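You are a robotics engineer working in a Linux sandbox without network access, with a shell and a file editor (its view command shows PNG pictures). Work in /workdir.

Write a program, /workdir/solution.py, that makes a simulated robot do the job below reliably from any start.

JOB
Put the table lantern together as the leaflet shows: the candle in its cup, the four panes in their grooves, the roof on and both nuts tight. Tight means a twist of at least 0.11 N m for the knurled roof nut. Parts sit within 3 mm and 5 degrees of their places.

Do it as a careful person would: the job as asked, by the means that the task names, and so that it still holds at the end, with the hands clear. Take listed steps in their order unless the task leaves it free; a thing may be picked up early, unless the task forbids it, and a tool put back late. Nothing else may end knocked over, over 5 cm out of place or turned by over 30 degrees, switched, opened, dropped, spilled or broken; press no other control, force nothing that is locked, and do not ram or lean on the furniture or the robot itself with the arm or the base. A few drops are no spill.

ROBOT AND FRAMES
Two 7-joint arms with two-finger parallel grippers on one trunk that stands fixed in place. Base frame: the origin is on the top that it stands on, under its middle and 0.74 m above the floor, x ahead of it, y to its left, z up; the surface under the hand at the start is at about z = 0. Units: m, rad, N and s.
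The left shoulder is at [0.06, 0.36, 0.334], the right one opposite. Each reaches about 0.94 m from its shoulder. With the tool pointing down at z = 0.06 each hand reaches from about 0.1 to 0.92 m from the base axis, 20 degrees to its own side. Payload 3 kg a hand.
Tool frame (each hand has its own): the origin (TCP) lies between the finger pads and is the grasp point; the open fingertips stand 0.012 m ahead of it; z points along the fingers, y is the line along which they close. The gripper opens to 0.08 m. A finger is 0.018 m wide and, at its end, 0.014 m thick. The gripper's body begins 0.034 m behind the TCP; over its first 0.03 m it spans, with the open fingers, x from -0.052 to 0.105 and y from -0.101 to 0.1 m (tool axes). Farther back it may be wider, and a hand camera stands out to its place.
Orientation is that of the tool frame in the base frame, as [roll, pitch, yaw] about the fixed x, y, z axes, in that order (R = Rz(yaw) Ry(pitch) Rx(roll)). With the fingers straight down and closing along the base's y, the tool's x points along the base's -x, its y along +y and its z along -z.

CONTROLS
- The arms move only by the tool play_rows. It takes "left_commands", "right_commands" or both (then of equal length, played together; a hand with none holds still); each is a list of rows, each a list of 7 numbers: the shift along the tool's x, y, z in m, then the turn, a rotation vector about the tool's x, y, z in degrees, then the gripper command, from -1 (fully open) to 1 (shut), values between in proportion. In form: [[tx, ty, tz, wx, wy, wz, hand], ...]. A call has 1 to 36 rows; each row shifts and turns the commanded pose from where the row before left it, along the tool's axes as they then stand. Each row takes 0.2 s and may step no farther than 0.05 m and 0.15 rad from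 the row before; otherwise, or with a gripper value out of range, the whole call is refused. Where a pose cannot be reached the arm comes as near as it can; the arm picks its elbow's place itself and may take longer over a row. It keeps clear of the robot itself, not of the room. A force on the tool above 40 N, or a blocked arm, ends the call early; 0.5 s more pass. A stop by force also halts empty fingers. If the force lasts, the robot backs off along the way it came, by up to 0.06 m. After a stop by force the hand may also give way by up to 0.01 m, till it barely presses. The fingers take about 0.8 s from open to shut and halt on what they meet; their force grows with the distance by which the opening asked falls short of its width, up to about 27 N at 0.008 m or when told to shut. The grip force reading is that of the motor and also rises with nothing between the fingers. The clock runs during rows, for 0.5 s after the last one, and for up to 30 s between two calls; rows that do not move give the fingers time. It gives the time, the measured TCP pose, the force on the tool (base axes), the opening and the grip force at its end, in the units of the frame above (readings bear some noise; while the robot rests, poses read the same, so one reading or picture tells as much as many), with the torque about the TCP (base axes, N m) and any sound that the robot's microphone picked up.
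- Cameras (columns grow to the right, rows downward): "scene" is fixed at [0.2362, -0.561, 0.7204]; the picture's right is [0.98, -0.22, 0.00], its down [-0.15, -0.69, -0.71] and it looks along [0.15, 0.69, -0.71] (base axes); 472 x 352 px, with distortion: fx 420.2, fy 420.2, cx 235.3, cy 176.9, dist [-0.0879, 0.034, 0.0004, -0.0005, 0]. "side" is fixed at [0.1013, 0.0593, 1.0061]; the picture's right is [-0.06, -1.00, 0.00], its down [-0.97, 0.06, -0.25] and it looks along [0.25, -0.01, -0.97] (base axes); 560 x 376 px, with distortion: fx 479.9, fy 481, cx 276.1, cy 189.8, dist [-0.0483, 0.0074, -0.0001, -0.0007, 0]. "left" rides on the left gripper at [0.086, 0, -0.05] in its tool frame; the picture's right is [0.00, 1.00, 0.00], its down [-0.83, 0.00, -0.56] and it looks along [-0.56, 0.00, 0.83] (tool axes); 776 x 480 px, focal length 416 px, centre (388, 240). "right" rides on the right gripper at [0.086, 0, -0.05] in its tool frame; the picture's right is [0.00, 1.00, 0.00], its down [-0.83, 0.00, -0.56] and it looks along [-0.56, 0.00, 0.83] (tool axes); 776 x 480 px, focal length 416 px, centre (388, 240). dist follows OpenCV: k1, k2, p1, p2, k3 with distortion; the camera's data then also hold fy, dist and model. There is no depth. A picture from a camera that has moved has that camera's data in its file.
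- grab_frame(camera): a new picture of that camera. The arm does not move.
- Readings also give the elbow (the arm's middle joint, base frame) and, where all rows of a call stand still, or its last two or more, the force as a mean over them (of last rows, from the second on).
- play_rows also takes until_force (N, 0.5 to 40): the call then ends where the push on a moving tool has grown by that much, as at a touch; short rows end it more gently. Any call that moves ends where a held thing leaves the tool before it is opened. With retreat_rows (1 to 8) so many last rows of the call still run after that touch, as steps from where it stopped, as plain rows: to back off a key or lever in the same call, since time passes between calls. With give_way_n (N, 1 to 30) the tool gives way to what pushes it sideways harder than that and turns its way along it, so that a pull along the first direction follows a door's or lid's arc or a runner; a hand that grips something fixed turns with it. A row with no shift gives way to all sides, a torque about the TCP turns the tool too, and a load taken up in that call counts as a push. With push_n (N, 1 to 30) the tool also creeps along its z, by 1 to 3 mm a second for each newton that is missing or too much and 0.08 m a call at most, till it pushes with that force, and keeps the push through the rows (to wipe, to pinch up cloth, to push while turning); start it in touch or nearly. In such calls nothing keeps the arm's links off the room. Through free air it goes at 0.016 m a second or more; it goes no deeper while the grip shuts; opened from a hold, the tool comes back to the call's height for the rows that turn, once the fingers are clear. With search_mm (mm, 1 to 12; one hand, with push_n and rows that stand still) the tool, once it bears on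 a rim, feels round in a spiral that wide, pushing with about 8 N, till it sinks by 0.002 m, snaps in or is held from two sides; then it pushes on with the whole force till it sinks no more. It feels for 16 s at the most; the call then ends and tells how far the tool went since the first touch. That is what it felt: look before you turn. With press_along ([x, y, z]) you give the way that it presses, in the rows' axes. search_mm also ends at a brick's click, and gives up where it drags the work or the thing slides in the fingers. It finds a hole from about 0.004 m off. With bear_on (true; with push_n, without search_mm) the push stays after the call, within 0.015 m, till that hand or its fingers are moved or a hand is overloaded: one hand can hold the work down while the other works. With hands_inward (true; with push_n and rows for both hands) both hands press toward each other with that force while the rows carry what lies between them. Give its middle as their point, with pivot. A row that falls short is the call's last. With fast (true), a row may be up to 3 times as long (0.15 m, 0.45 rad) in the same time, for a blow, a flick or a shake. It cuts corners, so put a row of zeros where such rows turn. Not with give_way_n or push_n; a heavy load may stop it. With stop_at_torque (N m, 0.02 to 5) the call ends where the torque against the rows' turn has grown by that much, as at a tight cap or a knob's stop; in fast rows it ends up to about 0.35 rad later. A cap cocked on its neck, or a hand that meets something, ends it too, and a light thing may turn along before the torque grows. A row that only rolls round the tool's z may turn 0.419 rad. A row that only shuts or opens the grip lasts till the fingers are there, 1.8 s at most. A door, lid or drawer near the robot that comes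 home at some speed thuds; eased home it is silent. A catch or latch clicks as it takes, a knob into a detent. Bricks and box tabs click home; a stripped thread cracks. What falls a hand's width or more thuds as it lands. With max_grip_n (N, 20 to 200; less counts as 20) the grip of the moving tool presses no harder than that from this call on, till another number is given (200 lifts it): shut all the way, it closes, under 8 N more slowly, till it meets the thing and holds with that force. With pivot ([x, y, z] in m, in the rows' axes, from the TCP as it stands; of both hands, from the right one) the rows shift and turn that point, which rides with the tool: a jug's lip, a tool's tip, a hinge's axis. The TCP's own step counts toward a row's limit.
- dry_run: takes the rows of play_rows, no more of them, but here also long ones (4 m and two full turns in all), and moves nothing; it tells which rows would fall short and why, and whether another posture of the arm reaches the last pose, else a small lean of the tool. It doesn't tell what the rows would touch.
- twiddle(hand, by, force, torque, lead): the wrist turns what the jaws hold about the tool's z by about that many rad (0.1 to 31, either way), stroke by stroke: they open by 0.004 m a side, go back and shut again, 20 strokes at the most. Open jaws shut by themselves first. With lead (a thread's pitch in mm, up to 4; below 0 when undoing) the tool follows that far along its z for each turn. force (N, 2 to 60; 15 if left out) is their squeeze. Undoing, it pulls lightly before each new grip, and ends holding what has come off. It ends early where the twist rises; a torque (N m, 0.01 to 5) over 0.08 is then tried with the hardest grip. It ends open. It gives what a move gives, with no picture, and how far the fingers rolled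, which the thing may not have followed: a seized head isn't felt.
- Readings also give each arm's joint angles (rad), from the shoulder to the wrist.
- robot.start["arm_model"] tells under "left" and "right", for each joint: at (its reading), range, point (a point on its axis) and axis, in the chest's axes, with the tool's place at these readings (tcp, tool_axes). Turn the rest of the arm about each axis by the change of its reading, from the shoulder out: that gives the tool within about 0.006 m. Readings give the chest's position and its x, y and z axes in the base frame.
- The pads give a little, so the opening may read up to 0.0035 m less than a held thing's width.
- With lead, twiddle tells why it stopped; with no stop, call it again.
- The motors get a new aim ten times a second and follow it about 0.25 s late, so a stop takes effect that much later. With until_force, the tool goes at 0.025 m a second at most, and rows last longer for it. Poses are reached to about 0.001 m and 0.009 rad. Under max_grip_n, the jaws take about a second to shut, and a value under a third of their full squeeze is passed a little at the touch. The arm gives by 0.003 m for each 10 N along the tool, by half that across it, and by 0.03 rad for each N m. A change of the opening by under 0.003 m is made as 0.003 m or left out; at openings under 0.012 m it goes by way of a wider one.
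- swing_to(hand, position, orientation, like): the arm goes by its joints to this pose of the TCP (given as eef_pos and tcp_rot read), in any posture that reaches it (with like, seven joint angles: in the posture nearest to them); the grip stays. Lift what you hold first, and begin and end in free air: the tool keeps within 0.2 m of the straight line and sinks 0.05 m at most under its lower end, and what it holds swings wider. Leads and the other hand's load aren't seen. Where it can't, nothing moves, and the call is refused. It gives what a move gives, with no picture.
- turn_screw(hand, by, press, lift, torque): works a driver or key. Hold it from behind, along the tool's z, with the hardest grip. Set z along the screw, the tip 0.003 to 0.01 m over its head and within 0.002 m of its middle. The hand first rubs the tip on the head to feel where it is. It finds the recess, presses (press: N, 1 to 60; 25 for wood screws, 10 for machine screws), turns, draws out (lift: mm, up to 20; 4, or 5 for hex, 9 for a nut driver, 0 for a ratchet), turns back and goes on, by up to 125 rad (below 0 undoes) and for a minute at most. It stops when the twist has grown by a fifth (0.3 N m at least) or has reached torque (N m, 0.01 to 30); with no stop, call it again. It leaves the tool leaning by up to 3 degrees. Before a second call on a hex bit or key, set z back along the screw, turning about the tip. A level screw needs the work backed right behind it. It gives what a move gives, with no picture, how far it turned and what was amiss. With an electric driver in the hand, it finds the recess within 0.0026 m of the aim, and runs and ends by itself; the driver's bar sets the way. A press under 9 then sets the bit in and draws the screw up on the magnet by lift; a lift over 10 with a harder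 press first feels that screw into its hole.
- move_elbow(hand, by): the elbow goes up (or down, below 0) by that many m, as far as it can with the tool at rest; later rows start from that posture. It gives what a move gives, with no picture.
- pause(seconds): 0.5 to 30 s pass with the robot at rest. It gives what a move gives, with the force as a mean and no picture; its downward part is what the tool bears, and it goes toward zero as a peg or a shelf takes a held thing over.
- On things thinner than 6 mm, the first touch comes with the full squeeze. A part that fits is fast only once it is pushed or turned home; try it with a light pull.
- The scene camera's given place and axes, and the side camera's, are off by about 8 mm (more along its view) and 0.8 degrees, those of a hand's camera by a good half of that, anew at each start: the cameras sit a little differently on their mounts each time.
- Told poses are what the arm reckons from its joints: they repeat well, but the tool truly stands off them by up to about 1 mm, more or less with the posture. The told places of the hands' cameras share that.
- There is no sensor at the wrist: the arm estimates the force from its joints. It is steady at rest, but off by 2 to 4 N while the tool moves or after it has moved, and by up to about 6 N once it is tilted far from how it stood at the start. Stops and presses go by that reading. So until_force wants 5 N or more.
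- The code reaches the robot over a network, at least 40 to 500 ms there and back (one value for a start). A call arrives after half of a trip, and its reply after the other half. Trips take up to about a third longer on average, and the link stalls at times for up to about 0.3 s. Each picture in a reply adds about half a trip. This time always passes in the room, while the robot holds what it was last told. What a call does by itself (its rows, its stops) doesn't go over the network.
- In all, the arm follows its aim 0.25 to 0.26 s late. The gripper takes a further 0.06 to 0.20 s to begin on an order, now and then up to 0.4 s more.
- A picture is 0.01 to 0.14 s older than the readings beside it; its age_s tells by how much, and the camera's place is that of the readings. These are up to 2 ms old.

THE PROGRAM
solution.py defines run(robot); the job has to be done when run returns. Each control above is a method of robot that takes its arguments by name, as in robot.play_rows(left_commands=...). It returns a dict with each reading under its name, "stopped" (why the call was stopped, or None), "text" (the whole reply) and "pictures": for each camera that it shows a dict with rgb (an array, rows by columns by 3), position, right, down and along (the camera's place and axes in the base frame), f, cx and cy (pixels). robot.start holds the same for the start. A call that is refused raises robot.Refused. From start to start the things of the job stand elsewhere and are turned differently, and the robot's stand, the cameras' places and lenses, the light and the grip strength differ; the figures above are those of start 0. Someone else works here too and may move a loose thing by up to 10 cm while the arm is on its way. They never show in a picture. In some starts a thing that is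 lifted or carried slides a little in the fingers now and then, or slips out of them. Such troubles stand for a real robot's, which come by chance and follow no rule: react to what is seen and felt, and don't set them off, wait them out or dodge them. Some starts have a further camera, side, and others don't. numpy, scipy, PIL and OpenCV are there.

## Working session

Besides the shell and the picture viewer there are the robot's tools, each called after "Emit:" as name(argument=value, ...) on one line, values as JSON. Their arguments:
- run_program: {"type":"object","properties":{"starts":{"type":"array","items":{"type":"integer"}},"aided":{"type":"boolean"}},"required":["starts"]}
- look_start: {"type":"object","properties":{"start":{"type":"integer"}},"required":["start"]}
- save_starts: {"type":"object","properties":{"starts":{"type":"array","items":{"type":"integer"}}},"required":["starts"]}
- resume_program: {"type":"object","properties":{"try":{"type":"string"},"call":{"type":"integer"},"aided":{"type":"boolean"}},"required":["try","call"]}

Start 0 reads:
time: 0.0
left_eef_pos: [0.5408, 0.3338, 0.2718]
left_tcp_rot: [-3.142, 0.0, -3.141]
left_contact_force: [0.0, 0.0, 0.0]
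left_torque: [0.0, 0.0, 0.0]
left_opening: 0.08
left_gripper_force: 0.0
left_joint angles: [0.052, -0.12, 0.002, 2.375, 0.0, 0.887, 0.054]
left_elbow: [0.1042, 0.3581, 0.6581]
right_eef_pos: [0.562, -0.2085, 0.2959]
right_tcp_rot: [-3.142, 0.0, 3.142]
right_contact_force: [0.0, 0.0, 0.0]
right_torque: [0.0, 0.0, 0.0]
right_opening: 0.08
right_gripper_force: 0.0
right_joint angles: [0.197, -0.03, 0.096, 2.203, 0.003, 0.969, 0.29]
right_elbow: [0.1301, -0.3381, 0.6521]
chest position: [-0.0, 0.0001, 0.3341]
chest axes: [[1.0, 0.0, 0.0], [0.0, 1.0, 0.0], [0.0, 0.0, 1.0]]
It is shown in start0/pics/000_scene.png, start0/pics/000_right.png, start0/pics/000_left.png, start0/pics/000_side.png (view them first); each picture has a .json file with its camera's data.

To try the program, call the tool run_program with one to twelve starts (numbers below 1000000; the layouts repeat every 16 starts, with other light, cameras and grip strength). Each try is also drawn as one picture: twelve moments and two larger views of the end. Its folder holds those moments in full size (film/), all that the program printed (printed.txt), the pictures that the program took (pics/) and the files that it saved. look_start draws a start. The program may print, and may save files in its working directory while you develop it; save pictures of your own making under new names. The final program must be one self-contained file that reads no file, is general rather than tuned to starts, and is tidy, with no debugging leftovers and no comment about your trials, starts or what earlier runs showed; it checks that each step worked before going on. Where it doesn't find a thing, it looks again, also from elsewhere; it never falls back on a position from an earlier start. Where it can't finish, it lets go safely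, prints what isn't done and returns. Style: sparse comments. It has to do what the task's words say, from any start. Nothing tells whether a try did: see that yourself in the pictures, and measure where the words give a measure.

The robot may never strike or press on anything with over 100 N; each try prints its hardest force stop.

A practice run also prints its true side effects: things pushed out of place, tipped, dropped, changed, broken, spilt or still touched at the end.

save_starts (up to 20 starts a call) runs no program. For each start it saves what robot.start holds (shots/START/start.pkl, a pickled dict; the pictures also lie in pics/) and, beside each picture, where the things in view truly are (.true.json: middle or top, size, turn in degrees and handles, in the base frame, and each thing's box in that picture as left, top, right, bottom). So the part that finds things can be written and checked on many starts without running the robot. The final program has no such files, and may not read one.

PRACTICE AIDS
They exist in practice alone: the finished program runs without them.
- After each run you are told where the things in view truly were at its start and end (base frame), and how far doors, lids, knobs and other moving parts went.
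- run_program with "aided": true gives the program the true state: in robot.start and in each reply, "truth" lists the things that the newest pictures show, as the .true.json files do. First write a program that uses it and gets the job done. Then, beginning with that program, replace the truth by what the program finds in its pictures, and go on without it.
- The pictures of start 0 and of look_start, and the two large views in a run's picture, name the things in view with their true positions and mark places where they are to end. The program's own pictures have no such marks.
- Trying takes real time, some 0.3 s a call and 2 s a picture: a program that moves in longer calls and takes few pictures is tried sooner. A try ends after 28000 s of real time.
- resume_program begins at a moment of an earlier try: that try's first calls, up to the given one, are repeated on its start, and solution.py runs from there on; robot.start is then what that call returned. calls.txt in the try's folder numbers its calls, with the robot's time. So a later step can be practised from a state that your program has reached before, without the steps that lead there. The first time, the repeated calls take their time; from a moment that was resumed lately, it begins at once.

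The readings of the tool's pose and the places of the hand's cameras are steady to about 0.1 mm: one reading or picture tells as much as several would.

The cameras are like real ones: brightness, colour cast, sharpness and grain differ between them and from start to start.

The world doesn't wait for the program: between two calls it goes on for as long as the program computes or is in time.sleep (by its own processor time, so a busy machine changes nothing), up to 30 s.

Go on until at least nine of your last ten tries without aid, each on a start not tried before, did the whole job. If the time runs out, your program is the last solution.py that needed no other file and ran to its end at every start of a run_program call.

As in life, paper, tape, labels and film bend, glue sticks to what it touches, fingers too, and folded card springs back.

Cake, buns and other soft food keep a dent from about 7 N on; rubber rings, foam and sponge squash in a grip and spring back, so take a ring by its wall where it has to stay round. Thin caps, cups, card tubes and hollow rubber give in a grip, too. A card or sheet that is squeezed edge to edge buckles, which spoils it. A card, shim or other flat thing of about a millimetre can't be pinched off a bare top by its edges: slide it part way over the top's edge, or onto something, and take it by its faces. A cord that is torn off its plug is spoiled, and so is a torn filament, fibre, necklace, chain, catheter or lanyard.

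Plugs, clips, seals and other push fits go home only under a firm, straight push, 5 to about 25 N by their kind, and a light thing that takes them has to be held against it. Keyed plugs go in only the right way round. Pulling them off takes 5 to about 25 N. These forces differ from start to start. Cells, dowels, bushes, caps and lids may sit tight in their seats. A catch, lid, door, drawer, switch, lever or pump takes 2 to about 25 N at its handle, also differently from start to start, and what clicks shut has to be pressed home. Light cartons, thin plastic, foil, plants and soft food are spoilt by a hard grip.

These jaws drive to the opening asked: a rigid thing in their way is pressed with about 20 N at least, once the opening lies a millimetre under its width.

```bash
cd /workdir; ls -laR . | head -60; cat start0/pics/*.json; nproc; free -g; python3 -c "import cv2, numpy, scipy; print(cv2.__version__, numpy.__version__, scipy.__version__)"
```

```text
.:
total 16
drwxr-xr-x  4 agent agent 4096 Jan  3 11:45 .
drwxr-xr-x 22 root  root  4096 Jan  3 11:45 ..
drwxr-xr-x  2 agent agent 4096 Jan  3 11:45 pics
drwxr-xr-x  3 agent agent 4096 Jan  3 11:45 start0

./pics:
total 8
drwxr-xr-x 2 agent agent 4096 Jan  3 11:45 .
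drwxr-xr-x 4 agent agent 4096 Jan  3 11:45 ..

./start0:
total 12
drwxr-xr-x 3 agent agent 4096 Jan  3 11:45 .
drwxr-xr-x 4 agent agent 4096 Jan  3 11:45 ..
drwxr-xr-x 2 agent agent 4096 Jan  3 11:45 pics

./start0/pics:
total 1452
drwxr-xr-x 2 agent agent   4096 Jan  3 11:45 .
drwxr-xr-x 3 agent agent   4096 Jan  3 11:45 ..
-rw-r--r-- 1 agent agent    196 Jan  1  1970 000_left.json
-rw-r--r-- 1 agent agent 433281 Jan  1  1970 000_left.png
-rw-r--r-- 1 agent agent    196 Jan  1  1970 000_right.json
-rw-r--r-- 1 agent agent 432351 Jan  1  1970 000_right.png
-rw-r--r-- 1 agent agent    276 Jan  1  1970 000_scene.json
-rw-r--r-- 1 agent agent 248305 Jan  1  1970 000_scene.png
-rw-r--r-- 1 agent agent    277 Jan  1  1970 000_side.json
-rw-r--r-- 1 agent agent 341695 Jan  1  1970 000_side.png
{"position": [0.4561, 0.3324, 0.3222], "right": [0.0002, 1.0, -0.0005], "down": [0.8278, 0.0001, 0.5611], "along": [0.5611, -0.0006, -0.8278], "f": 415.7, "cx": 388.0, "cy": 240.0, "age_s": 0.029}{"position": [0.4758, -0.2084, 0.3466], "right": [-0.0005, 1.0, 0.0002], "down": [0.8274, 0.0003, 0.5616], "along": [0.5616, 0.0005, -0.8274], "f": 415.7, "cx": 388.0, "cy": 240.0, "age_s": 0.048}{"position": [0.2362, -0.561, 0.7204], "right": [0.9759, -0.2184, 0.0], "down": [-0.1543, -0.6895, -0.7077], "along": [0.1545, 0.6906, -0.7065], "f": 420.2, "cx": 235.3, "cy": 176.9, "fy": 420.2, "dist": [-0.0879, 0.034, 0.0004, -0.0005, 0], "model": "radial", "age_s": 0.085}{"position": [0.1013, 0.0593, 1.0061], "right": [-0.059, -0.9983, 0.0], "down": [-0.967, 0.0572, -0.2482], "along": [0.2478, -0.0146, -0.9687], "f": 479.9, "cx": 276.1, "cy": 189.8, "fy": 481.0, "dist": [-0.0483, 0.0074, -0.0001, -0.0007, 0], "model": "radial", "age_s": 0.084}2
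               total        used        free      shared  buff/cache   available
Mem:               3           0           3           0           0           3
Swap:              0           0           0
4.12.0 2.3.5 1.16.1
```

View /workdir/start0/pics/000_scene.png

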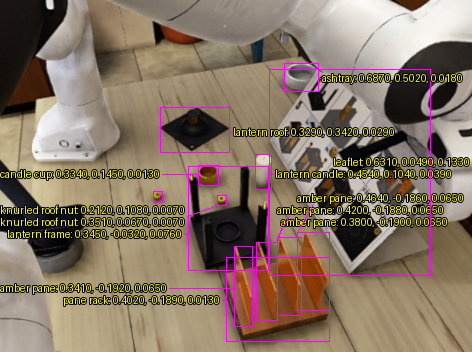

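View /workdir/start0/pics/000_right.png

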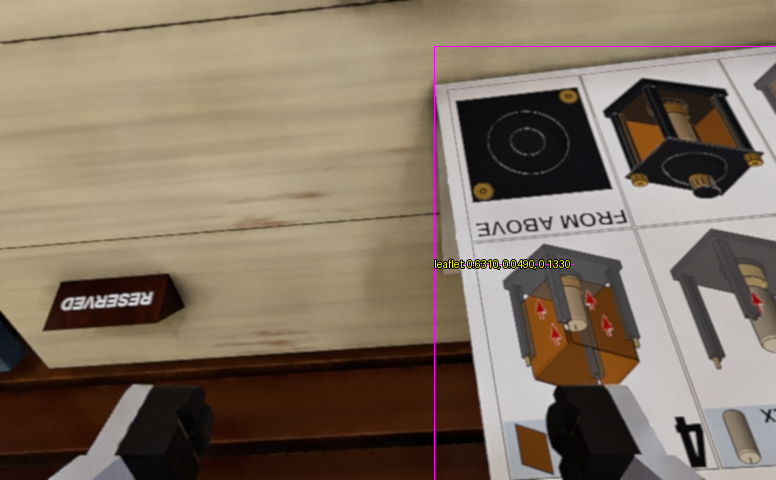

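View /workdir/start0/pics/000_left.png

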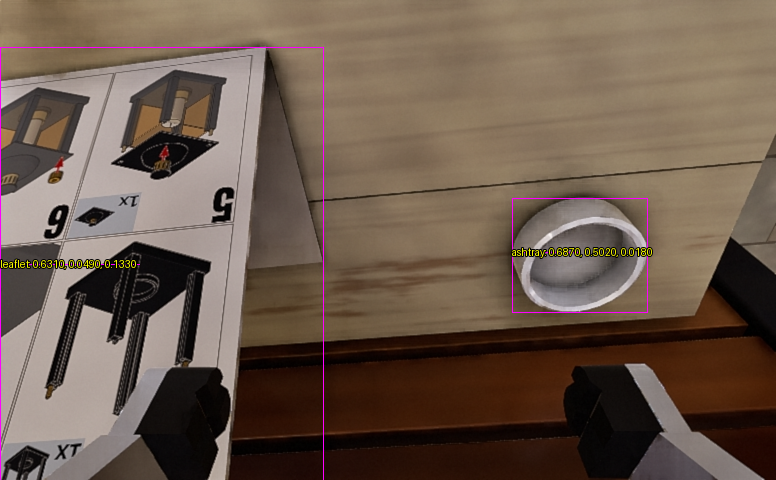

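View /workdir/start0/pics/000_side.png

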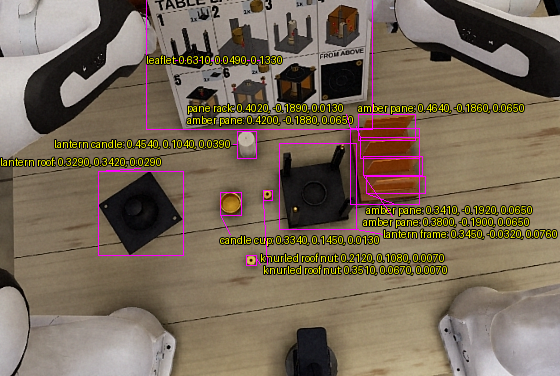

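Emit:
save_starts(starts=[0,1,2,3,4,5,6,7,8,9,10,11,12,13,14,15])

```text
shots/0: start.pkl, pics/000_scene.true.json, pics/000_right.true.json, pics/000_left.true.json, pics/000_side.true.json
shots/1: start.pkl, pics/000_scene.true.json, pics/000_right.true.json, pics/000_left.true.json, pics/000_side.true.json
shots/2: start.pkl, pics/000_scene.true.json, pics/000_right.true.json, pics/000_left.true.json, pics/000_side.true.json
shots/3: start.pkl, pics/000_scene.true.json, pics/000_right.true.json, pics/000_left.true.json, pics/000_side.true.json
shots/4: start.pkl, pics/000_scene.true.json, pics/000_right.true.json, pics/000_left.true.json, pics/000_side.true.json
shots/5: start.pkl, pics/000_scene.true.json, pics/000_right.true.json, pics/000_left.true.json, pics/000_side.true.json
shots/6: start.pkl, pics/000_scene.true.json, pics/000_right.true.json, pics/000_left.true.json, pics/000_side.true.json
shots/7: start.pkl, pics/000_scene.true.json, pics/000_right.true.json, pics/000_left.true.json, pics/000_side.true.json
shots/8: start.pkl, pics/000_scene.true.json, pics/000_right.true.json, pics/000_left.true.json, pics/000_side.true.json
shots/9: start.pkl, pics/000_scene.true.json, pics/000_right.true.json, pics/000_left.true.json, pics/000_side.true.json
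shots/10: start.pkl, pics/000_scene.true.json, pics/000_right.true.json, pics/000_left.true.json, pics/000_side.true.json
shots/11: start.pkl, pics/000_scene.true.json, pics/000_right.true.json, pics/000_left.true.json, pics/000_side.true.json
shots/12: start.pkl, pics/000_scene.true.json, pics/000_right.true.json, pics/000_left.true.json, pics/000_side.true.json
shots/13: start.pkl, pics/000_scene.true.json, pics/000_right.true.json, pics/000_left.true.json, pics/000_side.true.json
shots/14: start.pkl, pics/000_scene.true.json, pics/000_right.true.json, pics/000_left.true.json, pics/000_side.true.json
shots/15: start.pkl, pics/000_scene.true.json, pics/000_right.true.json, pics/000_left.true.json, pics/000_side.true.json
```

```bash
cd /workdir; ls shots/0 shots/0/pics; cat shots/0/pics/000_side.true.json; echo; python3 -c "
import pickle
s=pickle.load(open('shots/0/start.pkl','rb'))
for k,v in s.items():
    if k=='pictures':
        for c,p in v.items():
            print(c,{a:(b if a!='rgb' else b.shape) for a,b in p.items()})
    else: print(k,repr(v))
"
```

```text
shots/0:
pics
start.pkl

shots/0/pics:
000_left.json
000_left.png
000_left.true.json
000_right.json
000_right.png
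000_right.true.json
000_scene.json
000_scene.png
000_scene.true.json
000_side.json
000_side.png
000_side.true.json
{"time_s": 0.0, "things": [{"name": "candle cup", "centre": [0.334, 0.145, 0.013], "size": [0.044, 0.044, 0.026], "yaw": -138.0, "tilt": 0, "foot_top_z": [0.0, 0.026], "box": [220, 192, 241, 215]}, {"name": "lantern candle", "centre": [0.454, 0.104, 0.039], "size": [0.036, 0.036, 0.078], "yaw": 139.0, "tilt": 0, "foot_top_z": [0.0, 0.078], "box": [237, 131, 256, 158]}, {"name": "amber pane", "centre": [0.341, -0.192, 0.065], "size": [0.097, 0.003, 0.119], "yaw": -88.0, "tilt": 2, "foot_top_z": [0.005, 0.124], "box": [366, 176, 425, 193]}, {"name": "amber pane", "centre": [0.38, -0.19, 0.065], "size": [0.097, 0.003, 0.119], "yaw": -88.0, "tilt": 2, "foot_top_z": [0.005, 0.124], "box": [363, 156, 422, 175]}, {"name": "amber pane", "centre": [0.42, -0.188, 0.065], "size": [0.097, 0.003, 0.119], "yaw": -88.0, "tilt": 2, "foot_top_z": [0.005, 0.124], "box": [360, 137, 419, 158]}, {"name": "amber pane", "centre": [0.464, -0.186, 0.065], "size": [0.097, 0.003, 0.119], "yaw": -88.0, "tilt": 2, "foot_top_z": [0.005, 0.124], "box": [358, 114, 415, 140]}, {"name": "lantern roof", "centre": [0.329, 0.342, 0.029], "size": [0.132, 0.132, 0.057], "yaw": -148.0, "tilt": 0, "foot_top_z": [0.0, 0.057], "box": [98, 171, 183, 255]}, {"name": "knurled roof nut", "centre": [0.212, 0.108, 0.007], "size": [0.02, 0.019, 0.014], "yaw": -120.0, "tilt": 0, "foot_top_z": [0.0, 0.014], "box": [246, 255, 256, 265]}, {"name": "knurled roof nut", "centre": [0.351, 0.067, 0.007], "size": [0.02, 0.019, 0.014], "yaw": 14.0, "tilt": 0, "foot_top_z": [0.0, 0.014], "box": [263, 190, 272, 200]}, {"name": "pane rack", "centre": [0.402, -0.189, 0.013], "size": [0.124, 0.156, 0.025], "yaw": -88.0, "tilt":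 0, "foot_top_z": [0.0, 0.025], "box": [350, 128, 419, 204]}, {"name": "leaflet", "centre": [0.631, 0.049, 0.133], "size": [0.42, 0.193, 0.265], "yaw": -84.0, "tilt": 0, "foot_top_z": [0.0, 0.265], "box": [146, -4, 372, 129]}, {"name": "ashtray", "centre": [0.687, 0.502, 0.018], "size": [0.106, 0.106, 0.036], "yaw": -85.0, "tilt": 0, "foot_top_z": [0.0, 0.036]}, {"name": "lantern frame", "centre": [0.345, -0.032, 0.076], "size": [0.128, 0.128, 0.152], "yaw": -85.0, "tilt": 0, "foot_top_z": [0.0, 0.152], "box": [279, 143, 356, 229]}]}
stopped None
text 'time: 0.0\nleft_eef_pos: [0.5408, 0.3338, 0.2718]\nleft_tcp_rot: [-3.142, 0.0, -3.141]\nleft_contact_force: [0.0, 0.0, 0.0]\nleft_torque: [0.0, 0.0, 0.0]\nleft_opening: 0.08\nleft_gripper_force: 0.0\nleft_joint angles: [0.052, -0.12, 0.002, 2.375, 0.0, 0.887, 0.054]\nleft_elbow: [0.1042, 0.3581, 0.6581]\nright_eef_pos: [0.562, -0.2085, 0.2959]\nright_tcp_rot: [-3.142, 0.0, 3.142]\nright_contact_force: [0.0, 0.0, 0.0]\nright_torque: [0.0, 0.0, 0.0]\nright_opening: 0.08\nright_gripper_force: 0.0\nright_joint angles: [0.197, -0.03, 0.096, 2.203, 0.003, 0.969, 0.29]\nright_elbow: [0.1301, -0.3381, 0.6521]\nchest position: [-0.0, 0.0001, 0.3341]\nchest axes: [[1.0, 0.0, 0.0], [0.0, 1.0, 0.0], [0.0, 0.0, 1.0]]'
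time 0.0
left_eef_pos [0.5408, 0.3338, 0.2718]
left_tcp_rot [-3.142, 0.0, -3.141]
left_contact_force [0.0, 0.0, 0.0]
left_torque [0.0, 0.0, 0.0]
left_opening 0.08
left_gripper_force 0.0
left_joint angles [0.052, -0.12, 0.002, 2.375, 0.0, 0.887, 0.054]
left_elbow [0.1042, 0.3581, 0.6581]
right_eef_pos [0.562, -0.2085, 0.2959]
right_tcp_rot [-3.142, 0.0, 3.142]
right_contact_force [0.0, 0.0, 0.0]
right_torque [0.0, 0.0, 0.0]
right_opening 0.08
right_gripper_force 0.0
right_joint angles [0.197, -0.03, 0.096, 2.203, 0.003, 0.969, 0.29]
right_elbow [0.1301, -0.3381, 0.6521]
chest position [-0.0, 0.0001, 0.3341]
chest axes [[1.0, 0.0, 0.0], [0.0, 1.0, 0.0], [0.0, 0.0, 1.0]]
scene {'position': array([ 0.2362, -0.561 ,  0.7204]), 'right': array([ 0.9759, -0.2184,  0.    ]), 'down': array([-0.1543, -0.6895, -0.7077]), 'along': array([ 0.1545,  0.6906, -0.7065]), 'f': 420.2, 'cx': 235.3, 'cy': 176.9, 'fy': 420.2, 'dist': array([-0.0879,  0.034 ,  0.0004, -0.0005,  0.    ]), 'model': 'radial', 'age_s': 0.085, 'rgb': (352, 472, 3)}
right {'position': array([ 0.4758, -0.2084,  0.3466]), 'right': array([-5.e-04,  1.e+00,  2.e-04]), 'down': array([8.274e-01, 3.000e-04, 5.616e-01]), 'along': array([ 5.616e-01,  5.000e-04, -8.274e-01]), 'f': 415.7, 'cx': 388.0, 'cy': 240.0, 'age_s': 0.048, 'rgb': (480, 776, 3)}
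left {'position': array([0.4561, 0.3324, 0.3222]), 'right': array([ 2.e-04,  1.e+00, -5.e-04]), 'down': array([8.278e-01, 1.000e-04, 5.611e-01]), 'along': array([ 5.611e-01, -6.000e-04, -8.278e-01]), 'f': 415.7, 'cx': 388.0, 'cy': 240.0, 'age_s': 0.029, 'rgb': (480, 776, 3)}
side {'position': array([0.1013, 0.0593, 1.0061]), 'right': array([-0.059 , -0.9983,  0.    ]), 'down': array([-0.967 ,  0.0572, -0.2482]), 'along': array([ 0.2478, -0.0146, -0.9687]), 'f': 479.9, 'cx': 276.1, 'cy': 189.8, 'fy': 481.0, 'dist': array([-0.0483,  0.0074, -0.0001, -0.0007,  0.    ]), 'model': 'radial', 'age_s': 0.084, 'rgb': (376, 560, 3)}
arm_model {'left': {'at': [0.05288, -0.12078, 0.00175, 2.37592, 0.00052, 0.8868, 0.05428], 'range': [[-2.86234, 2.86234], [-1.72788, 1.72788], [-2.86234, 2.86234], [0.10472, 3.03687], [-2.86234, 2.86234], [-0.57596, 3.12414], [-3.64774, 2.07694]], 'point': [[0.06, 0.36, 0.0], [0.06, 0.36, 0.0], [0.022, 0.362, 0.3137], [0.1037, 0.3575, 0.3237], [0.4529, 0.3385, 0.1448], [0.4529, 0.3385, 0.1448], [0.5408, 0.3337, 0.0378]], 'axis': [[0.0, 0.0, -1.0], [0.0529, 0.9986, 0.0], [0.1203, -0.0064, -0.9927], [0.0546, 0.9985, 0.0002], [-0.7737, 0.0422, 0.6322], [0.0543, 0.9985, -0.0002], [0.0003, 0.0001, 1.0]], 'slides': [False, False, False, False, False, False, False], 'tcp': [0.5407, 0.3337, -0.0622], 'tool_axes': [[-1.0, 0.0, 0.0003], [0.0, 1.0, -0.0001], [-0.0003, -0.0001, -1.0]]}, 'right': {'at': [0.1967, -0.03002, 0.09582, 2.20261, 0.00401, 0.96848, 0.28972], 'range': [[-2.86234, 2.86234], [-1.72788, 1.72788], [-2.86234, 2.86234], [0.10472, 3.03687], [-2.86234, 2.86234], [-0.57596, 3.12414], [-3.64774, 2.07694]], 'point': [[0.06, -0.36, 0.0], [0.06, -0.36, 0.0], [0.0507, -0.3619, 0.3159], [0.1296, -0.3381, 0.3184], [0.4776, -0.2338, 0.169], [0.4776, -0.2338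, 0.169], [0.5619, -0.2085, 0.062]], 'axis': [[0.0, 0.0, 1.0], [-0.1954, 0.9807, 0.0], [-0.0295, -0.0059, 0.9995], [-0.2883, 0.9575, -0.0029], [0.7898, 0.2361, -0.5662], [-0.2861, 0.9582, 0.0005], [0.0004, 0.0006, -1.0]], 'slides': [False, False, False, False, False, False, False], 'tcp': [0.562, -0.2085, -0.038], 'tool_axes': [[-1.0, -0.0004, -0.0004], [-0.0004, 1.0, 0.0006], [0.0004, 0.0006, -1.0]]}}
```

```bash
cd /workdir; python3 -c "
import json,pickle
for s in range(16):
    st=pickle.load(open(f'shots/{s}/start.pkl','rb'))
    print('---',s, st['left_eef_pos'], st['right_eef_pos'], list(st['pictures'].keys()), st['pictures']['scene']['position'], st['pictures']['scene']['rgb'].shape, st['pictures']['side']['position'] if 'side' in st['pictures'] else None)
    T={}
    for c in ['side','scene','left','right']:
        try: t=json.load(open(f'shots/{s}/pics/000_{c}.true.json'))
        except: continue
        for th in t['things']:
            T[(th['name'],tuple(th['centre']))]=th
    for k,th in sorted(T.items()):
        print('  ',th['name'],th['centre'],th['size'],th['yaw'],th['tilt'],th['foot_top_z'])
"
```

```text
--- 0 [0.5408, 0.3338, 0.2718] [0.562, -0.2085, 0.2959] ['scene', 'right', 'left', 'side'] [ 0.2362 -0.561   0.7204] (352, 472, 3) [0.1013 0.0593 1.0061]
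   amber pane [0.341, -0.192, 0.065] [0.097, 0.003, 0.119] -88.0 2 [0.005, 0.124]
   amber pane [0.38, -0.19, 0.065] [0.097, 0.003, 0.119] -88.0 2 [0.005, 0.124]
   amber pane [0.42, -0.188, 0.065] [0.097, 0.003, 0.119] -88.0 2 [0.005, 0.124]
   amber pane [0.464, -0.186, 0.065] [0.097, 0.003, 0.119] -88.0 2 [0.005, 0.124]
   ashtray [0.687, 0.502, 0.018] [0.106, 0.106, 0.036] -85.0 0 [0.0, 0.036]
   candle cup [0.334, 0.145, 0.013] [0.044, 0.044, 0.026] -138.0 0 [0.0, 0.026]
   knurled roof nut [0.212, 0.108, 0.007] [0.02, 0.019, 0.014] -120.0 0 [0.0, 0.014]
   knurled roof nut [0.351, 0.067, 0.007] [0.02, 0.019, 0.014] 14.0 0 [0.0, 0.014]
   lantern candle [0.454, 0.104, 0.039] [0.036, 0.036, 0.078] 139.0 0 [0.0, 0.078]
   lantern frame [0.345, -0.032, 0.076] [0.128, 0.128, 0.152] -85.0 0 [0.0, 0.152]
   lantern roof [0.329, 0.342, 0.029] [0.132, 0.132, 0.057] -148.0 0 [0.0, 0.057]
   leaflet [0.631, 0.049, 0.133] [0.42, 0.193, 0.265] -84.0 0 [0.0, 0.265]
   pane rack [0.402, -0.189, 0.013] [0.124, 0.156, 0.025] -88.0 0 [0.0, 0.025]
--- 1 [0.6268, -0.0289, 0.3603] [0.3909, -0.4004, 0.2628] ['scene', 'right', 'left', 'side'] [-0.1972  0.2263  0.8761] (352, 472, 3) [ 0.015  -0.0734  1.3967]
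   amber pane [0.242, -0.338, 0.065] [0.097, 0.003, 0.119] -104.0 2 [0.005, 0.124]
   amber pane [0.281, -0.348, 0.065] [0.097, 0.003, 0.119] -104.0 2 [0.005, 0.124]
   amber pane [0.32, -0.358, 0.065] [0.097, 0.003, 0.119] -104.0 2 [0.005, 0.124]
   amber pane [0.362, -0.369, 0.065] [0.097, 0.003, 0.119] -104.0 2 [0.005, 0.124]
   candle cup [0.298, 0.099, 0.013] [0.044, 0.044, 0.026] 33.0 0 [0.0, 0.026]
   knurled roof nut [0.226, -0.229, 0.007] [0.02, 0.019, 0.014] -59.0 0 [0.0, 0.014]
   knurled roof nut [0.41, 0.243, 0.007] [0.02, 0.019, 0.014] -173.0 0 [0.0, 0.014]
   lantern candle [0.09, -0.139, 0.039] [0.036, 0.036, 0.078] 46.0 0 [0.0, 0.078]
   lantern frame [0.335, -0.163, 0.076] [0.128, 0.128, 0.152] -86.0 0 [0.0, 0.152]
   lantern roof [0.118, 0.176, 0.029] [0.132, 0.132, 0.057] 113.0 0 [0.0, 0.057]
   leaflet [0.648, -0.131, 0.133] [0.42, 0.193, 0.265] -69.0 0 [0.0, 0.265]
   pane rack [0.302, -0.353, 0.013] [0.124, 0.156, 0.025] -104.0 0 [0.0, 0.025]
--- 2 [0.6502, 0.0215, 0.3306] [0.4429, -0.5052, 0.3149] ['scene', 'right', 'left', 'side'] [ 0.0824 -0.0372  1.0795] (352, 472, 3) [ 0.5972 -0.2092  1.4186]
   amber pane [0.203, -0.315, 0.065] [0.097, 0.003, 0.119] -105.0 2 [0.005, 0.124]
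   amber pane [0.242, -0.326, 0.065] [0.097, 0.003, 0.119] -105.0 2 [0.005, 0.124]
   amber pane [0.281, -0.337, 0.065] [0.097, 0.003, 0.119] -105.0 2 [0.005, 0.124]
   amber pane [0.323, -0.348, 0.065] [0.097, 0.003, 0.119] -105.0 2 [0.005, 0.124]
   candle cup [0.388, -0.184, 0.013] [0.044, 0.044, 0.026] 62.0 0 [0.0, 0.026]
   knurled roof nut [0.088, -0.016, 0.007] [0.02, 0.019, 0.014] -19.0 0 [0.0, 0.014]
   knurled roof nut [0.14, 0.009, 0.007] [0.02, 0.019, 0.014] -73.0 0 [0.0, 0.014]
   lantern candle [0.215, 0.141, 0.039] [0.036, 0.036, 0.078] 120.0 0 [0.0, 0.078]
   lantern roof [0.392, 0.211, 0.029] [0.132, 0.132, 0.057] -129.0 0 [0.0, 0.057]
   leaflet [0.633, -0.094, 0.133] [0.42, 0.193, 0.265] -88.0 0 [0.0, 0.265]
   pane rack [0.263, -0.332, 0.013] [0.124, 0.156, 0.025] -105.0 0 [0.0, 0.025]
   reserved sign [0.737, -0.541, 0.025] [0.12, 0.05, 0.05] -85.0 0 [0.0, 0.05]
--- 3 [0.5943, -0.0236, 0.3214] [0.4199, -0.4008, 0.3364] ['scene', 'right', 'left', 'side'] [0.2197 0.6425 0.6397] (352, 472, 3) [0.0942 0.0701 1.0207]
   amber pane [0.314, -0.348, 0.065] [0.097, 0.003, 0.119] -104.0 2 [0.005, 0.124]
   amber pane [0.353, -0.358, 0.065] [0.097, 0.003, 0.119] -104.0 2 [0.005, 0.124]
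   amber pane [0.392, -0.367, 0.065] [0.097, 0.003, 0.119] -104.0 2 [0.005, 0.124]
   amber pane [0.434, -0.377, 0.065] [0.097, 0.003, 0.119] -104.0 2 [0.005, 0.124]
   candle cup [0.126, -0.213, 0.013] [0.044, 0.044, 0.026] -58.0 0 [0.0, 0.026]
   knurled roof nut [0.22, 0.086, 0.007] [0.02, 0.019, 0.014] -132.0 0 [0.0, 0.014]
   knurled roof nut [0.382, 0.206, 0.007] [0.02, 0.019, 0.014] -171.0 0 [0.0, 0.014]
   lantern candle [0.486, -0.224, 0.039] [0.036, 0.036, 0.078] 113.0 0 [0.0, 0.078]
   lantern frame [0.306, -0.175, 0.076] [0.128, 0.128, 0.152] -96.0 0 [0.0, 0.152]
   lantern roof [0.333, 0.009, 0.029] [0.132, 0.132, 0.057] 24.0 0 [0.0, 0.057]
   leaflet [0.664, -0.195, 0.133] [0.42, 0.193, 0.265] -99.0 0 [0.0, 0.265]
   pane rack [0.374, -0.363, 0.013] [0.124, 0.156, 0.025] -104.0 0 [0.0, 0.025]
--- 4 [0.4757, -0.0943, 0.3405] [0.3284, -0.4115, 0.321] ['scene', 'right', 'left', 'side'] [ 0.5097 -0.7561  0.6944] (352, 472, 3) [0.2292 0.6434 0.3803]
   amber pane [0.358, -0.367, 0.065] [0.097, 0.003, 0.119] -88.0 2 [0.005, 0.124]
   amber pane [0.398, -0.365, 0.065] [0.097, 0.003, 0.119] -88.0 2 [0.005, 0.124]
   amber pane [0.438, -0.364, 0.065] [0.097, 0.003, 0.119] -88.0 2 [0.005, 0.124]
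   amber pane [0.481, -0.362, 0.065] [0.097, 0.003, 0.119] -88.0 2 [0.005, 0.124]
   candle cup [0.207, -0.309, 0.013] [0.044, 0.044, 0.026] 100.0 0 [0.0, 0.026]
   knurled roof nut [0.261, -0.069, 0.007] [0.02, 0.019, 0.014] 10.0 0 [0.0, 0.014]
   knurled roof nut [0.34, 0.092, 0.007] [0.02, 0.019, 0.014] 79.0 0 [0.0, 0.014]
   lantern candle [0.181, -0.023, 0.039] [0.036, 0.036, 0.078] 131.0 0 [0.0, 0.078]
   lantern frame [0.325, -0.188, 0.076] [0.128, 0.128, 0.152] -95.0 0 [0.0, 0.152]
   lantern roof [0.451, -0.025, 0.029] [0.132, 0.132, 0.057] -59.0 0 [0.0, 0.057]
   leaflet [0.69, -0.189, 0.133] [0.42, 0.193, 0.265] -98.0 0 [0.0, 0.265]
   pane rack [0.419, -0.365, 0.013] [0.124, 0.156, 0.025] -88.0 0 [0.0, 0.025]
--- 5 [0.5467, 0.4282, 0.3116] [0.5838, -0.0599, 0.3551] ['scene', 'right', 'left', 'side'] [ 0.3876 -0.6377  0.6723] (352, 472, 3) [-0.0714 -0.016   1.3924]
   amber pane [0.145, -0.146, 0.065] [0.097, 0.003, 0.119] -101.0 2 [0.005, 0.124]
   amber pane [0.184, -0.154, 0.065] [0.097, 0.003, 0.119] -101.0 2 [0.005, 0.124]
   amber pane [0.223, -0.161, 0.065] [0.097, 0.003, 0.119] -101.0 2 [0.005, 0.124]
   amber pane [0.266, -0.169, 0.065] [0.097, 0.003, 0.119] -101.0 2 [0.005, 0.124]
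   ashtray [0.724, 0.552, 0.018] [0.106, 0.106, 0.036] -90.0 0 [0.0, 0.036]
   candle cup [0.138, 0.074, 0.013] [0.044, 0.044, 0.026] 56.0 0 [0.0, 0.026]
   knurled roof nut [0.154, 0.133, 0.007] [0.02, 0.019, 0.014] -108.0 0 [0.0, 0.014]
   knurled roof nut [0.247, 0.32, 0.007] [0.02, 0.019, 0.014] 19.0 0 [0.0, 0.014]
   lantern candle [0.495, 0.037, 0.039] [0.036, 0.036, 0.078] -14.0 0 [0.0, 0.078]
   lantern frame [0.331, 0.055, 0.076] [0.128, 0.128, 0.152] -90.0 0 [0.0, 0.152]
   lantern roof [0.464, 0.203, 0.029] [0.132, 0.132, 0.057] 2.0 0 [0.0, 0.057]
   leaflet [0.697, 0.07, 0.133] [0.42, 0.193, 0.265] -90.0 0 [0.0, 0.265]
--- 6 [0.5534, 0.0853, 0.2617] [0.3829, -0.3422, 0.3234] ['scene', 'right', 'left', 'side'] [0.2744 0.6085 0.6715] (352, 472, 3) [-0.0473  0.0304  0.9853]
   amber pane [0.416, -0.368, 0.065] [0.097, 0.003, 0.119] -58.0 2 [0.005, 0.124]
   amber pane [0.45, -0.348, 0.065] [0.097, 0.003, 0.119] -58.0 2 [0.005, 0.124]
   amber pane [0.484, -0.327, 0.065] [0.097, 0.003, 0.119] -58.0 2 [0.005, 0.124]
   amber pane [0.521, -0.304, 0.065] [0.097, 0.003, 0.119] -58.0 2 [0.005, 0.124]
   ashtray [0.664, 0.378, 0.018] [0.106, 0.106, 0.036] -83.0 0 [0.0, 0.036]
   candle cup [0.189, -0.193, 0.013] [0.044, 0.044, 0.026] 85.0 0 [0.0, 0.026]
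   knurled roof nut [0.289, 0.204, 0.007] [0.02, 0.019, 0.014] -83.0 0 [0.0, 0.014]
   knurled roof nut [0.394, 0.232, 0.007] [0.02, 0.019, 0.014] 175.0 0 [0.0, 0.014]
   lantern candle [0.23, 0.161, 0.039] [0.036, 0.036, 0.078] 171.0 0 [0.0, 0.078]
   lantern frame [0.337, -0.165, 0.076] [0.128, 0.128, 0.152] -83.0 0 [0.0, 0.152]
   lantern roof [0.431, 0.028, 0.029] [0.132, 0.132, 0.057] 117.0 0 [0.0, 0.057]
   leaflet [0.667, -0.075, 0.133] [0.42, 0.193, 0.265] -80.0 0 [0.0, 0.265]
   pane rack [0.469, -0.336, 0.013] [0.124, 0.156, 0.025] -58.0 0 [0.0, 0.025]
--- 7 [0.5201, 0.1217, 0.3552] [0.5392, -0.3426, 0.3326] ['scene', 'right', 'left', 'side'] [0.4093 0.6733 0.6582] (352, 472, 3) [ 0.0046 -0.1609  1.0631]
   amber pane [0.309, -0.211, 0.065] [0.097, 0.003, 0.119] -83.0 2 [0.005, 0.124]
   amber pane [0.349, -0.206, 0.065] [0.097, 0.003, 0.119] -83.0 2 [0.005, 0.124]
   amber pane [0.388, -0.2, 0.065] [0.097, 0.003, 0.119] -83.0 2 [0.005, 0.124]
   amber pane [0.432, -0.195, 0.065] [0.097, 0.003, 0.119] -83.0 2 [0.005, 0.124]
   candle cup [0.109, -0.003, 0.013] [0.044, 0.044, 0.026] -60.0 0 [0.0, 0.026]
   knurled roof nut [0.164, 0.169, 0.007] [0.02, 0.019, 0.014] -152.0 0 [0.0, 0.014]
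   knurled roof nut [0.396, -0.03, 0.007] [0.02, 0.019, 0.014] -31.0 0 [0.0, 0.014]
   lantern candle [0.097, 0.2, 0.039] [0.036, 0.036, 0.078] 174.0 0 [0.0, 0.078]
   lantern frame [0.289, -0.065, 0.076] [0.128, 0.128, 0.152] -84.0 0 [0.0, 0.152]
   lantern roof [0.322, 0.176, 0.029] [0.132, 0.132, 0.057] -72.0 0 [0.0, 0.057]
   leaflet [0.617, -0.051, 0.133] [0.42, 0.193, 0.265] -81.0 0 [0.0, 0.265]
   pane rack [0.37, -0.203, 0.013] [0.124, 0.156, 0.025] -83.0 0 [0.0, 0.025]
   reserved sign [0.726, -0.524, 0.025] [0.12, 0.05, 0.05] -84.0 0 [0.0, 0.05]
--- 8 [0.5166, 0.1073, 0.3574] [0.4893, -0.2567, 0.2912] ['scene', 'right', 'left', 'side'] [ 0.6099 -0.3796  0.8783] (352, 472, 3) [ 0.1312 -0.0522  1.0255]
   amber pane [0.205, -0.307, 0.065] [0.097, 0.003, 0.119] -106.0 2 [0.005, 0.124]
   amber pane [0.243, -0.318, 0.065] [0.097, 0.003, 0.119] -106.0 2 [0.005, 0.124]
   amber pane [0.282, -0.329, 0.065] [0.097, 0.003, 0.119] -106.0 2 [0.005, 0.124]
   amber pane [0.324, -0.341, 0.065] [0.097, 0.003, 0.119] -106.0 2 [0.005, 0.124]
   candle cup [0.393, 0.065, 0.013] [0.044, 0.044, 0.026] 112.0 0 [0.0, 0.026]
   knurled roof nut [0.099, 0.107, 0.007] [0.02, 0.019, 0.014] -94.0 0 [0.0, 0.014]
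   knurled roof nut [0.238, 0.319, 0.007] [0.02, 0.019, 0.014] -159.0 0 [0.0, 0.014]
   lantern candle [0.383, 0.187, 0.039] [0.036, 0.036, 0.078] 58.0 0 [0.0, 0.078]
   lantern frame [0.336, -0.098, 0.076] [0.128, 0.128, 0.152] -85.0 0 [0.0, 0.152]
   lantern roof [0.259, 0.128, 0.029] [0.132, 0.132, 0.057] -83.0 0 [0.0, 0.057]
   leaflet [0.656, -0.01, 0.133] [0.42, 0.193, 0.265] -98.0 0 [0.0, 0.265]
   pane rack [0.264, -0.324, 0.013] [0.124, 0.156, 0.025] -106.0 0 [0.0, 0.025]
--- 9 [0.5368, 0.295, 0.2615] [0.6513, -0.1229, 0.2862] ['scene', 'right', 'left', 'side'] [ 0.1913 -0.7267  0.6259] (352, 472, 3) [-0.0477  0.0718  1.3654]
   amber pane [0.217, -0.204, 0.065] [0.097, 0.003, 0.119] -119.0 2 [0.005, 0.124]
   amber pane [0.252, -0.223, 0.065] [0.097, 0.003, 0.119] -119.0 2 [0.005, 0.124]
   amber pane [0.287, -0.242, 0.065] [0.097, 0.003, 0.119] -119.0 2 [0.005, 0.124]
   amber pane [0.325, -0.264, 0.065] [0.097, 0.003, 0.119] -119.0 2 [0.005, 0.124]
   ashtray [0.669, 0.554, 0.018] [0.106, 0.106, 0.036] -83.0 0 [0.0, 0.036]
   candle cup [0.488, 0.061, 0.013] [0.044, 0.044, 0.026] 53.0 0 [0.0, 0.026]
   knurled roof nut [0.193, 0.133, 0.007] [0.02, 0.019, 0.014] -38.0 0 [0.0, 0.014]
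   knurled roof nut [0.237, 0.336, 0.007] [0.02, 0.019, 0.014] -27.0 0 [0.0, 0.014]
   lantern candle [0.216, -0.005, 0.039] [0.036, 0.036, 0.078] 106.0 0 [0.0, 0.078]
   lantern frame [0.341, 0.012, 0.076] [0.128, 0.128, 0.152] -83.0 0 [0.0, 0.152]
   lantern roof [0.388, 0.283, 0.029] [0.132, 0.132, 0.057] -1.0 0 [0.0, 0.057]
   leaflet [0.663, 0.133, 0.133] [0.42, 0.193, 0.265] -78.0 0 [0.0, 0.265]
   reserved sign [0.787, -0.439, 0.025] [0.12, 0.05, 0.05] -83.0 0 [0.0, 0.05]
--- 10 [0.4812, -0.0587, 0.3662] [0.4285, -0.5171, 0.2667] ['scene', 'right', 'left', 'side'] [0.3546 0.5286 0.7086] (352, 472, 3) [-0.1409  0.1014  1.3466]
   amber pane [0.235, -0.297, 0.065] [0.097, 0.003, 0.119] -109.0 2 [0.005, 0.124]
   amber pane [0.273, -0.31, 0.065] [0.097, 0.003, 0.119] -109.0 2 [0.005, 0.124]
   amber pane [0.31, -0.323, 0.065] [0.097, 0.003, 0.119] -109.0 2 [0.005, 0.124]
   amber pane [0.351, -0.337, 0.065] [0.097, 0.003, 0.119] -109.0 2 [0.005, 0.124]
   candle cup [0.109, 0.015, 0.013] [0.044, 0.044, 0.026] -33.0 0 [0.0, 0.026]
   knurled roof nut [0.17, -0.062, 0.007] [0.02, 0.019, 0.014] -162.0 0 [0.0, 0.014]
   knurled roof nut [0.366, -0.035, 0.007] [0.02, 0.019, 0.014] -56.0 0 [0.0, 0.014]
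   lantern candle [0.144, -0.227, 0.039] [0.036, 0.036, 0.078] 35.0 0 [0.0, 0.078]
   lantern frame [0.264, -0.128, 0.076] [0.128, 0.128, 0.152] -88.0 0 [0.0, 0.152]
   lantern roof [0.273, 0.13, 0.029] [0.132, 0.132, 0.057] -88.0 0 [0.0, 0.057]
   leaflet [0.562, -0.054, 0.133] [0.42, 0.193, 0.265] -103.0 0 [0.0, 0.265]
   pane rack [0.293, -0.317, 0.013] [0.124, 0.156, 0.025] -109.0 0 [0.0, 0.025]
   reserved sign [0.672, -0.613, 0.025] [0.12, 0.05, 0.05] -88.0 0 [0.0, 0.05]
--- 11 [0.5872, 0.0084, 0.2955] [0.406, -0.3216, 0.3138] ['scene', 'right', 'left', 'side'] [-0.5209  0.1353  1.1716] (352, 472, 3) [-0.0398 -0.342   1.3924]
   amber pane [0.359, -0.377, 0.065] [0.097, 0.003, 0.119] -34.0 2 [0.005, 0.124]
   amber pane [0.381, -0.343, 0.065] [0.097, 0.003, 0.119] -34.0 2 [0.005, 0.124]
   amber pane [0.404, -0.31, 0.065] [0.097, 0.003, 0.119] -34.0 2 [0.005, 0.124]
   amber pane [0.428, -0.274, 0.065] [0.097, 0.003, 0.119] -34.0 2 [0.005, 0.124]
   candle cup [0.454, -0.128, 0.013] [0.044, 0.044, 0.026] -65.0 0 [0.0, 0.026]
   knurled roof nut [-0.006, 0.078, 0.007] [0.02, 0.019, 0.014] -55.0 0 [0.0, 0.014]
   knurled roof nut [0.162, 0.055, 0.007] [0.02, 0.019, 0.014] -36.0 0 [0.0, 0.014]
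   lantern candle [0.382, 0.01, 0.039] [0.036, 0.036, 0.078] -87.0 0 [0.0, 0.078]
   lantern frame [0.298, -0.105, 0.076] [0.128, 0.128, 0.152] -50.0 0 [0.0, 0.152]
   lantern roof [0.211, 0.228, 0.029] [0.132, 0.132, 0.057] -168.0 0 [0.0, 0.057]
   leaflet [0.589, 0.055, 0.133] [0.42, 0.193, 0.265] -55.0 0 [0.0, 0.265]
   pane rack [0.393, -0.325, 0.013] [0.124, 0.156, 0.025] -34.0 0 [0.0, 0.025]
--- 12 [0.6247, 0.1386, 0.3172] [0.4159, -0.3915, 0.3595] ['scene', 'right', 'left', 'side'] [0.3137 0.6055 0.7382] (352, 472, 3) [ 0.0823 -0.176   1.0238]
   amber pane [0.208, -0.271, 0.065] [0.097, 0.003, 0.119] -89.0 2 [0.005, 0.124]
   amber pane [0.248, -0.27, 0.065] [0.097, 0.003, 0.119] -89.0 2 [0.005, 0.124]
   amber pane [0.288, -0.269, 0.065] [0.097, 0.003, 0.119] -89.0 2 [0.005, 0.124]
   amber pane [0.331, -0.268, 0.065] [0.097, 0.003, 0.119] -89.0 2 [0.005, 0.124]
   ashtray [0.62, 0.464, 0.018] [0.106, 0.106, 0.036] -85.0 0 [0.0, 0.036]
   candle cup [0.429, -0.13, 0.013] [0.044, 0.044, 0.026] 59.0 0 [0.0, 0.026]
   knurled roof nut [0.057, 0.123, 0.007] [0.02, 0.019, 0.014] 112.0 0 [0.0, 0.014]
   knurled roof nut [0.243, 0.255, 0.007] [0.02, 0.019, 0.014] -53.0 0 [0.0, 0.014]
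   lantern candle [0.214, 0.087, 0.039] [0.036, 0.036, 0.078] -134.0 0 [0.0, 0.078]
   lantern roof [0.353, 0.176, 0.029] [0.132, 0.132, 0.057] 90.0 0 [0.0, 0.057]
   leaflet [0.617, 0.01, 0.133] [0.42, 0.193, 0.265] -80.0 0 [0.0, 0.265]
   pane rack [0.269, -0.27, 0.013] [0.124, 0.156, 0.025] -89.0 0 [0.0, 0.025]
--- 13 [0.6057, 0.1173, 0.3642] [0.4589, -0.2895, 0.3629] ['scene', 'right', 'left', 'side'] [ 0.094  -0.6982  0.7291] (352, 472, 3) [ 0.0771 -0.0342  1.0633]
   amber pane [0.164, -0.24, 0.065] [0.097, 0.003, 0.119] -99.0 2 [0.005, 0.124]
   amber pane [0.204, -0.246, 0.065] [0.097, 0.003, 0.119] -99.0 2 [0.005, 0.124]
   amber pane [0.244, -0.253, 0.065] [0.097, 0.003, 0.119] -99.0 2 [0.005, 0.124]
   amber pane [0.287, -0.259, 0.065] [0.097, 0.003, 0.119] -99.0 2 [0.005, 0.124]
   candle cup [0.453, -0.126, 0.013] [0.044, 0.044, 0.026] 147.0 0 [0.0, 0.026]
   knurled roof nut [0.247, 0.248, 0.007] [0.02, 0.019, 0.014] 155.0 0 [0.0, 0.014]
   knurled roof nut [0.432, -0.03, 0.007] [0.02, 0.019, 0.014] -164.0 0 [0.0, 0.014]
   lantern candle [0.216, 0.086, 0.039] [0.036, 0.036, 0.078] -126.0 0 [0.0, 0.078]
   lantern frame [0.332, -0.057, 0.076] [0.128, 0.128, 0.152] -91.0 0 [0.0, 0.152]
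   lantern roof [0.393, 0.204, 0.029] [0.132, 0.132, 0.057] 111.0 0 [0.0, 0.057]
   leaflet [0.668, -0.119, 0.133] [0.42, 0.193, 0.265] -81.0 0 [0.0, 0.265]
   pane rack [0.226, -0.25, 0.013] [0.124, 0.156, 0.025] -99.0 0 [0.0, 0.025]
--- 14 [0.4965, 0.2072, 0.3415] [0.6179, -0.2247, 0.3063] ['scene', 'right', 'left', 'side'] [0.1936 0.778  0.6741] (352, 472, 3) [0.0605 0.0419 1.0104]
   amber pane [0.342, -0.242, 0.065] [0.097, 0.003, 0.119] -81.0 2 [0.005, 0.124]
   amber pane [0.381, -0.236, 0.065] [0.097, 0.003, 0.119] -81.0 2 [0.005, 0.124]
   amber pane [0.421, -0.23, 0.065] [0.097, 0.003, 0.119] -81.0 2 [0.005, 0.124]
   amber pane [0.464, -0.224, 0.065] [0.097, 0.003, 0.119] -81.0 2 [0.005, 0.124]
   candle cup [0.468, -0.023, 0.013] [0.044, 0.044, 0.026] 36.0 0 [0.0, 0.026]
   knurled roof nut [0.262, 0.18, 0.007] [0.02, 0.019, 0.014] -77.0 0 [0.0, 0.014]
   knurled roof nut [0.272, 0.131, 0.007] [0.02, 0.019, 0.014] 9.0 0 [0.0, 0.014]
   lantern candle [0.453, 0.101, 0.039] [0.036, 0.036, 0.078] -173.0 0 [0.0, 0.078]
   lantern frame [0.31, -0.012, 0.076] [0.128, 0.128, 0.152] -90.0 0 [0.0, 0.152]
   lantern roof [0.339, 0.362, 0.029] [0.132, 0.132, 0.057] 102.0 0 [0.0, 0.057]
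   leaflet [0.656, 0.094, 0.133] [0.42, 0.193, 0.265] -95.0 0 [0.0, 0.265]
   pane rack [0.403, -0.233, 0.013] [0.124, 0.156, 0.025] -81.0 0 [0.0, 0.025]
   reserved sign [0.704, -0.509, 0.025] [0.12, 0.05, 0.05] -90.0 0 [0.0, 0.05]
--- 15 [0.4635, 0.3144, 0.3625] [0.5646, -0.1365, 0.2888] ['scene', 'right', 'left', 'side'] [-0.1713 -0.3273  0.8964] (352, 472, 3) [-0.093 -0.     1.397]
   amber pane [0.291, -0.266, 0.065] [0.097, 0.003, 0.119] -76.0 2 [0.005, 0.124]
   amber pane [0.329, -0.257, 0.065] [0.097, 0.003, 0.119] -76.0 2 [0.005, 0.124]
   amber pane [0.368, -0.247, 0.065] [0.097, 0.003, 0.119] -76.0 2 [0.005, 0.124]
   amber pane [0.41, -0.236, 0.065] [0.097, 0.003, 0.119] -76.0 2 [0.005, 0.124]
   ashtray [0.64, 0.517, 0.018] [0.106, 0.106, 0.036] -83.0 0 [0.0, 0.036]
   candle cup [0.352, 0.427, 0.013] [0.044, 0.044, 0.026] -123.0 0 [0.0, 0.026]
   knurled roof nut [0.253, 0.331, 0.007] [0.02, 0.019, 0.014] 150.0 0 [0.0, 0.014]
   knurled roof nut [0.33, 0.225, 0.007] [0.02, 0.019, 0.014] 29.0 0 [0.0, 0.014]
   lantern candle [0.33, 0.109, 0.039] [0.036, 0.036, 0.078] -82.0 0 [0.0, 0.078]
   lantern frame [0.31, -0.024, 0.076] [0.128, 0.128, 0.152] -83.0 0 [0.0, 0.152]
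   lantern roof [0.115, 0.159, 0.029] [0.132, 0.132, 0.057] 39.0 0 [0.0, 0.057]
   leaflet [0.618, -0.054, 0.133] [0.42, 0.193, 0.265] -96.0 0 [0.0, 0.265]
   pane rack [0.35, -0.251, 0.013] [0.124, 0.156, 0.025] -76.0 0 [0.0, 0.025]
```

```bash
cd /workdir; mkdir -p my; python3 -c "
import cv2,pickle,numpy as np
for cam in ['scene','side']:
    ims=[]
    for s in range(16):
        st=pickle.load(open(f'shots/{s}/start.pkl','rb'))
        if cam in st['pictures']:
            im=cv2.resize(st['pictures'][cam]['rgb'][:,:,::-1],(480,352))
        else: im=np.zeros((352,480,3),np.uint8)
        cv2.putText(im,str(s),(5,25),0,0.9,(0,255,0),2)
        ims.append(im)
    cv2.imwrite(f'my/all_{cam}.png',np.vstack([np.hstack(ims[i*4:i*4+4]) for i in range(4)]))
"
```

```text
(no output)
```

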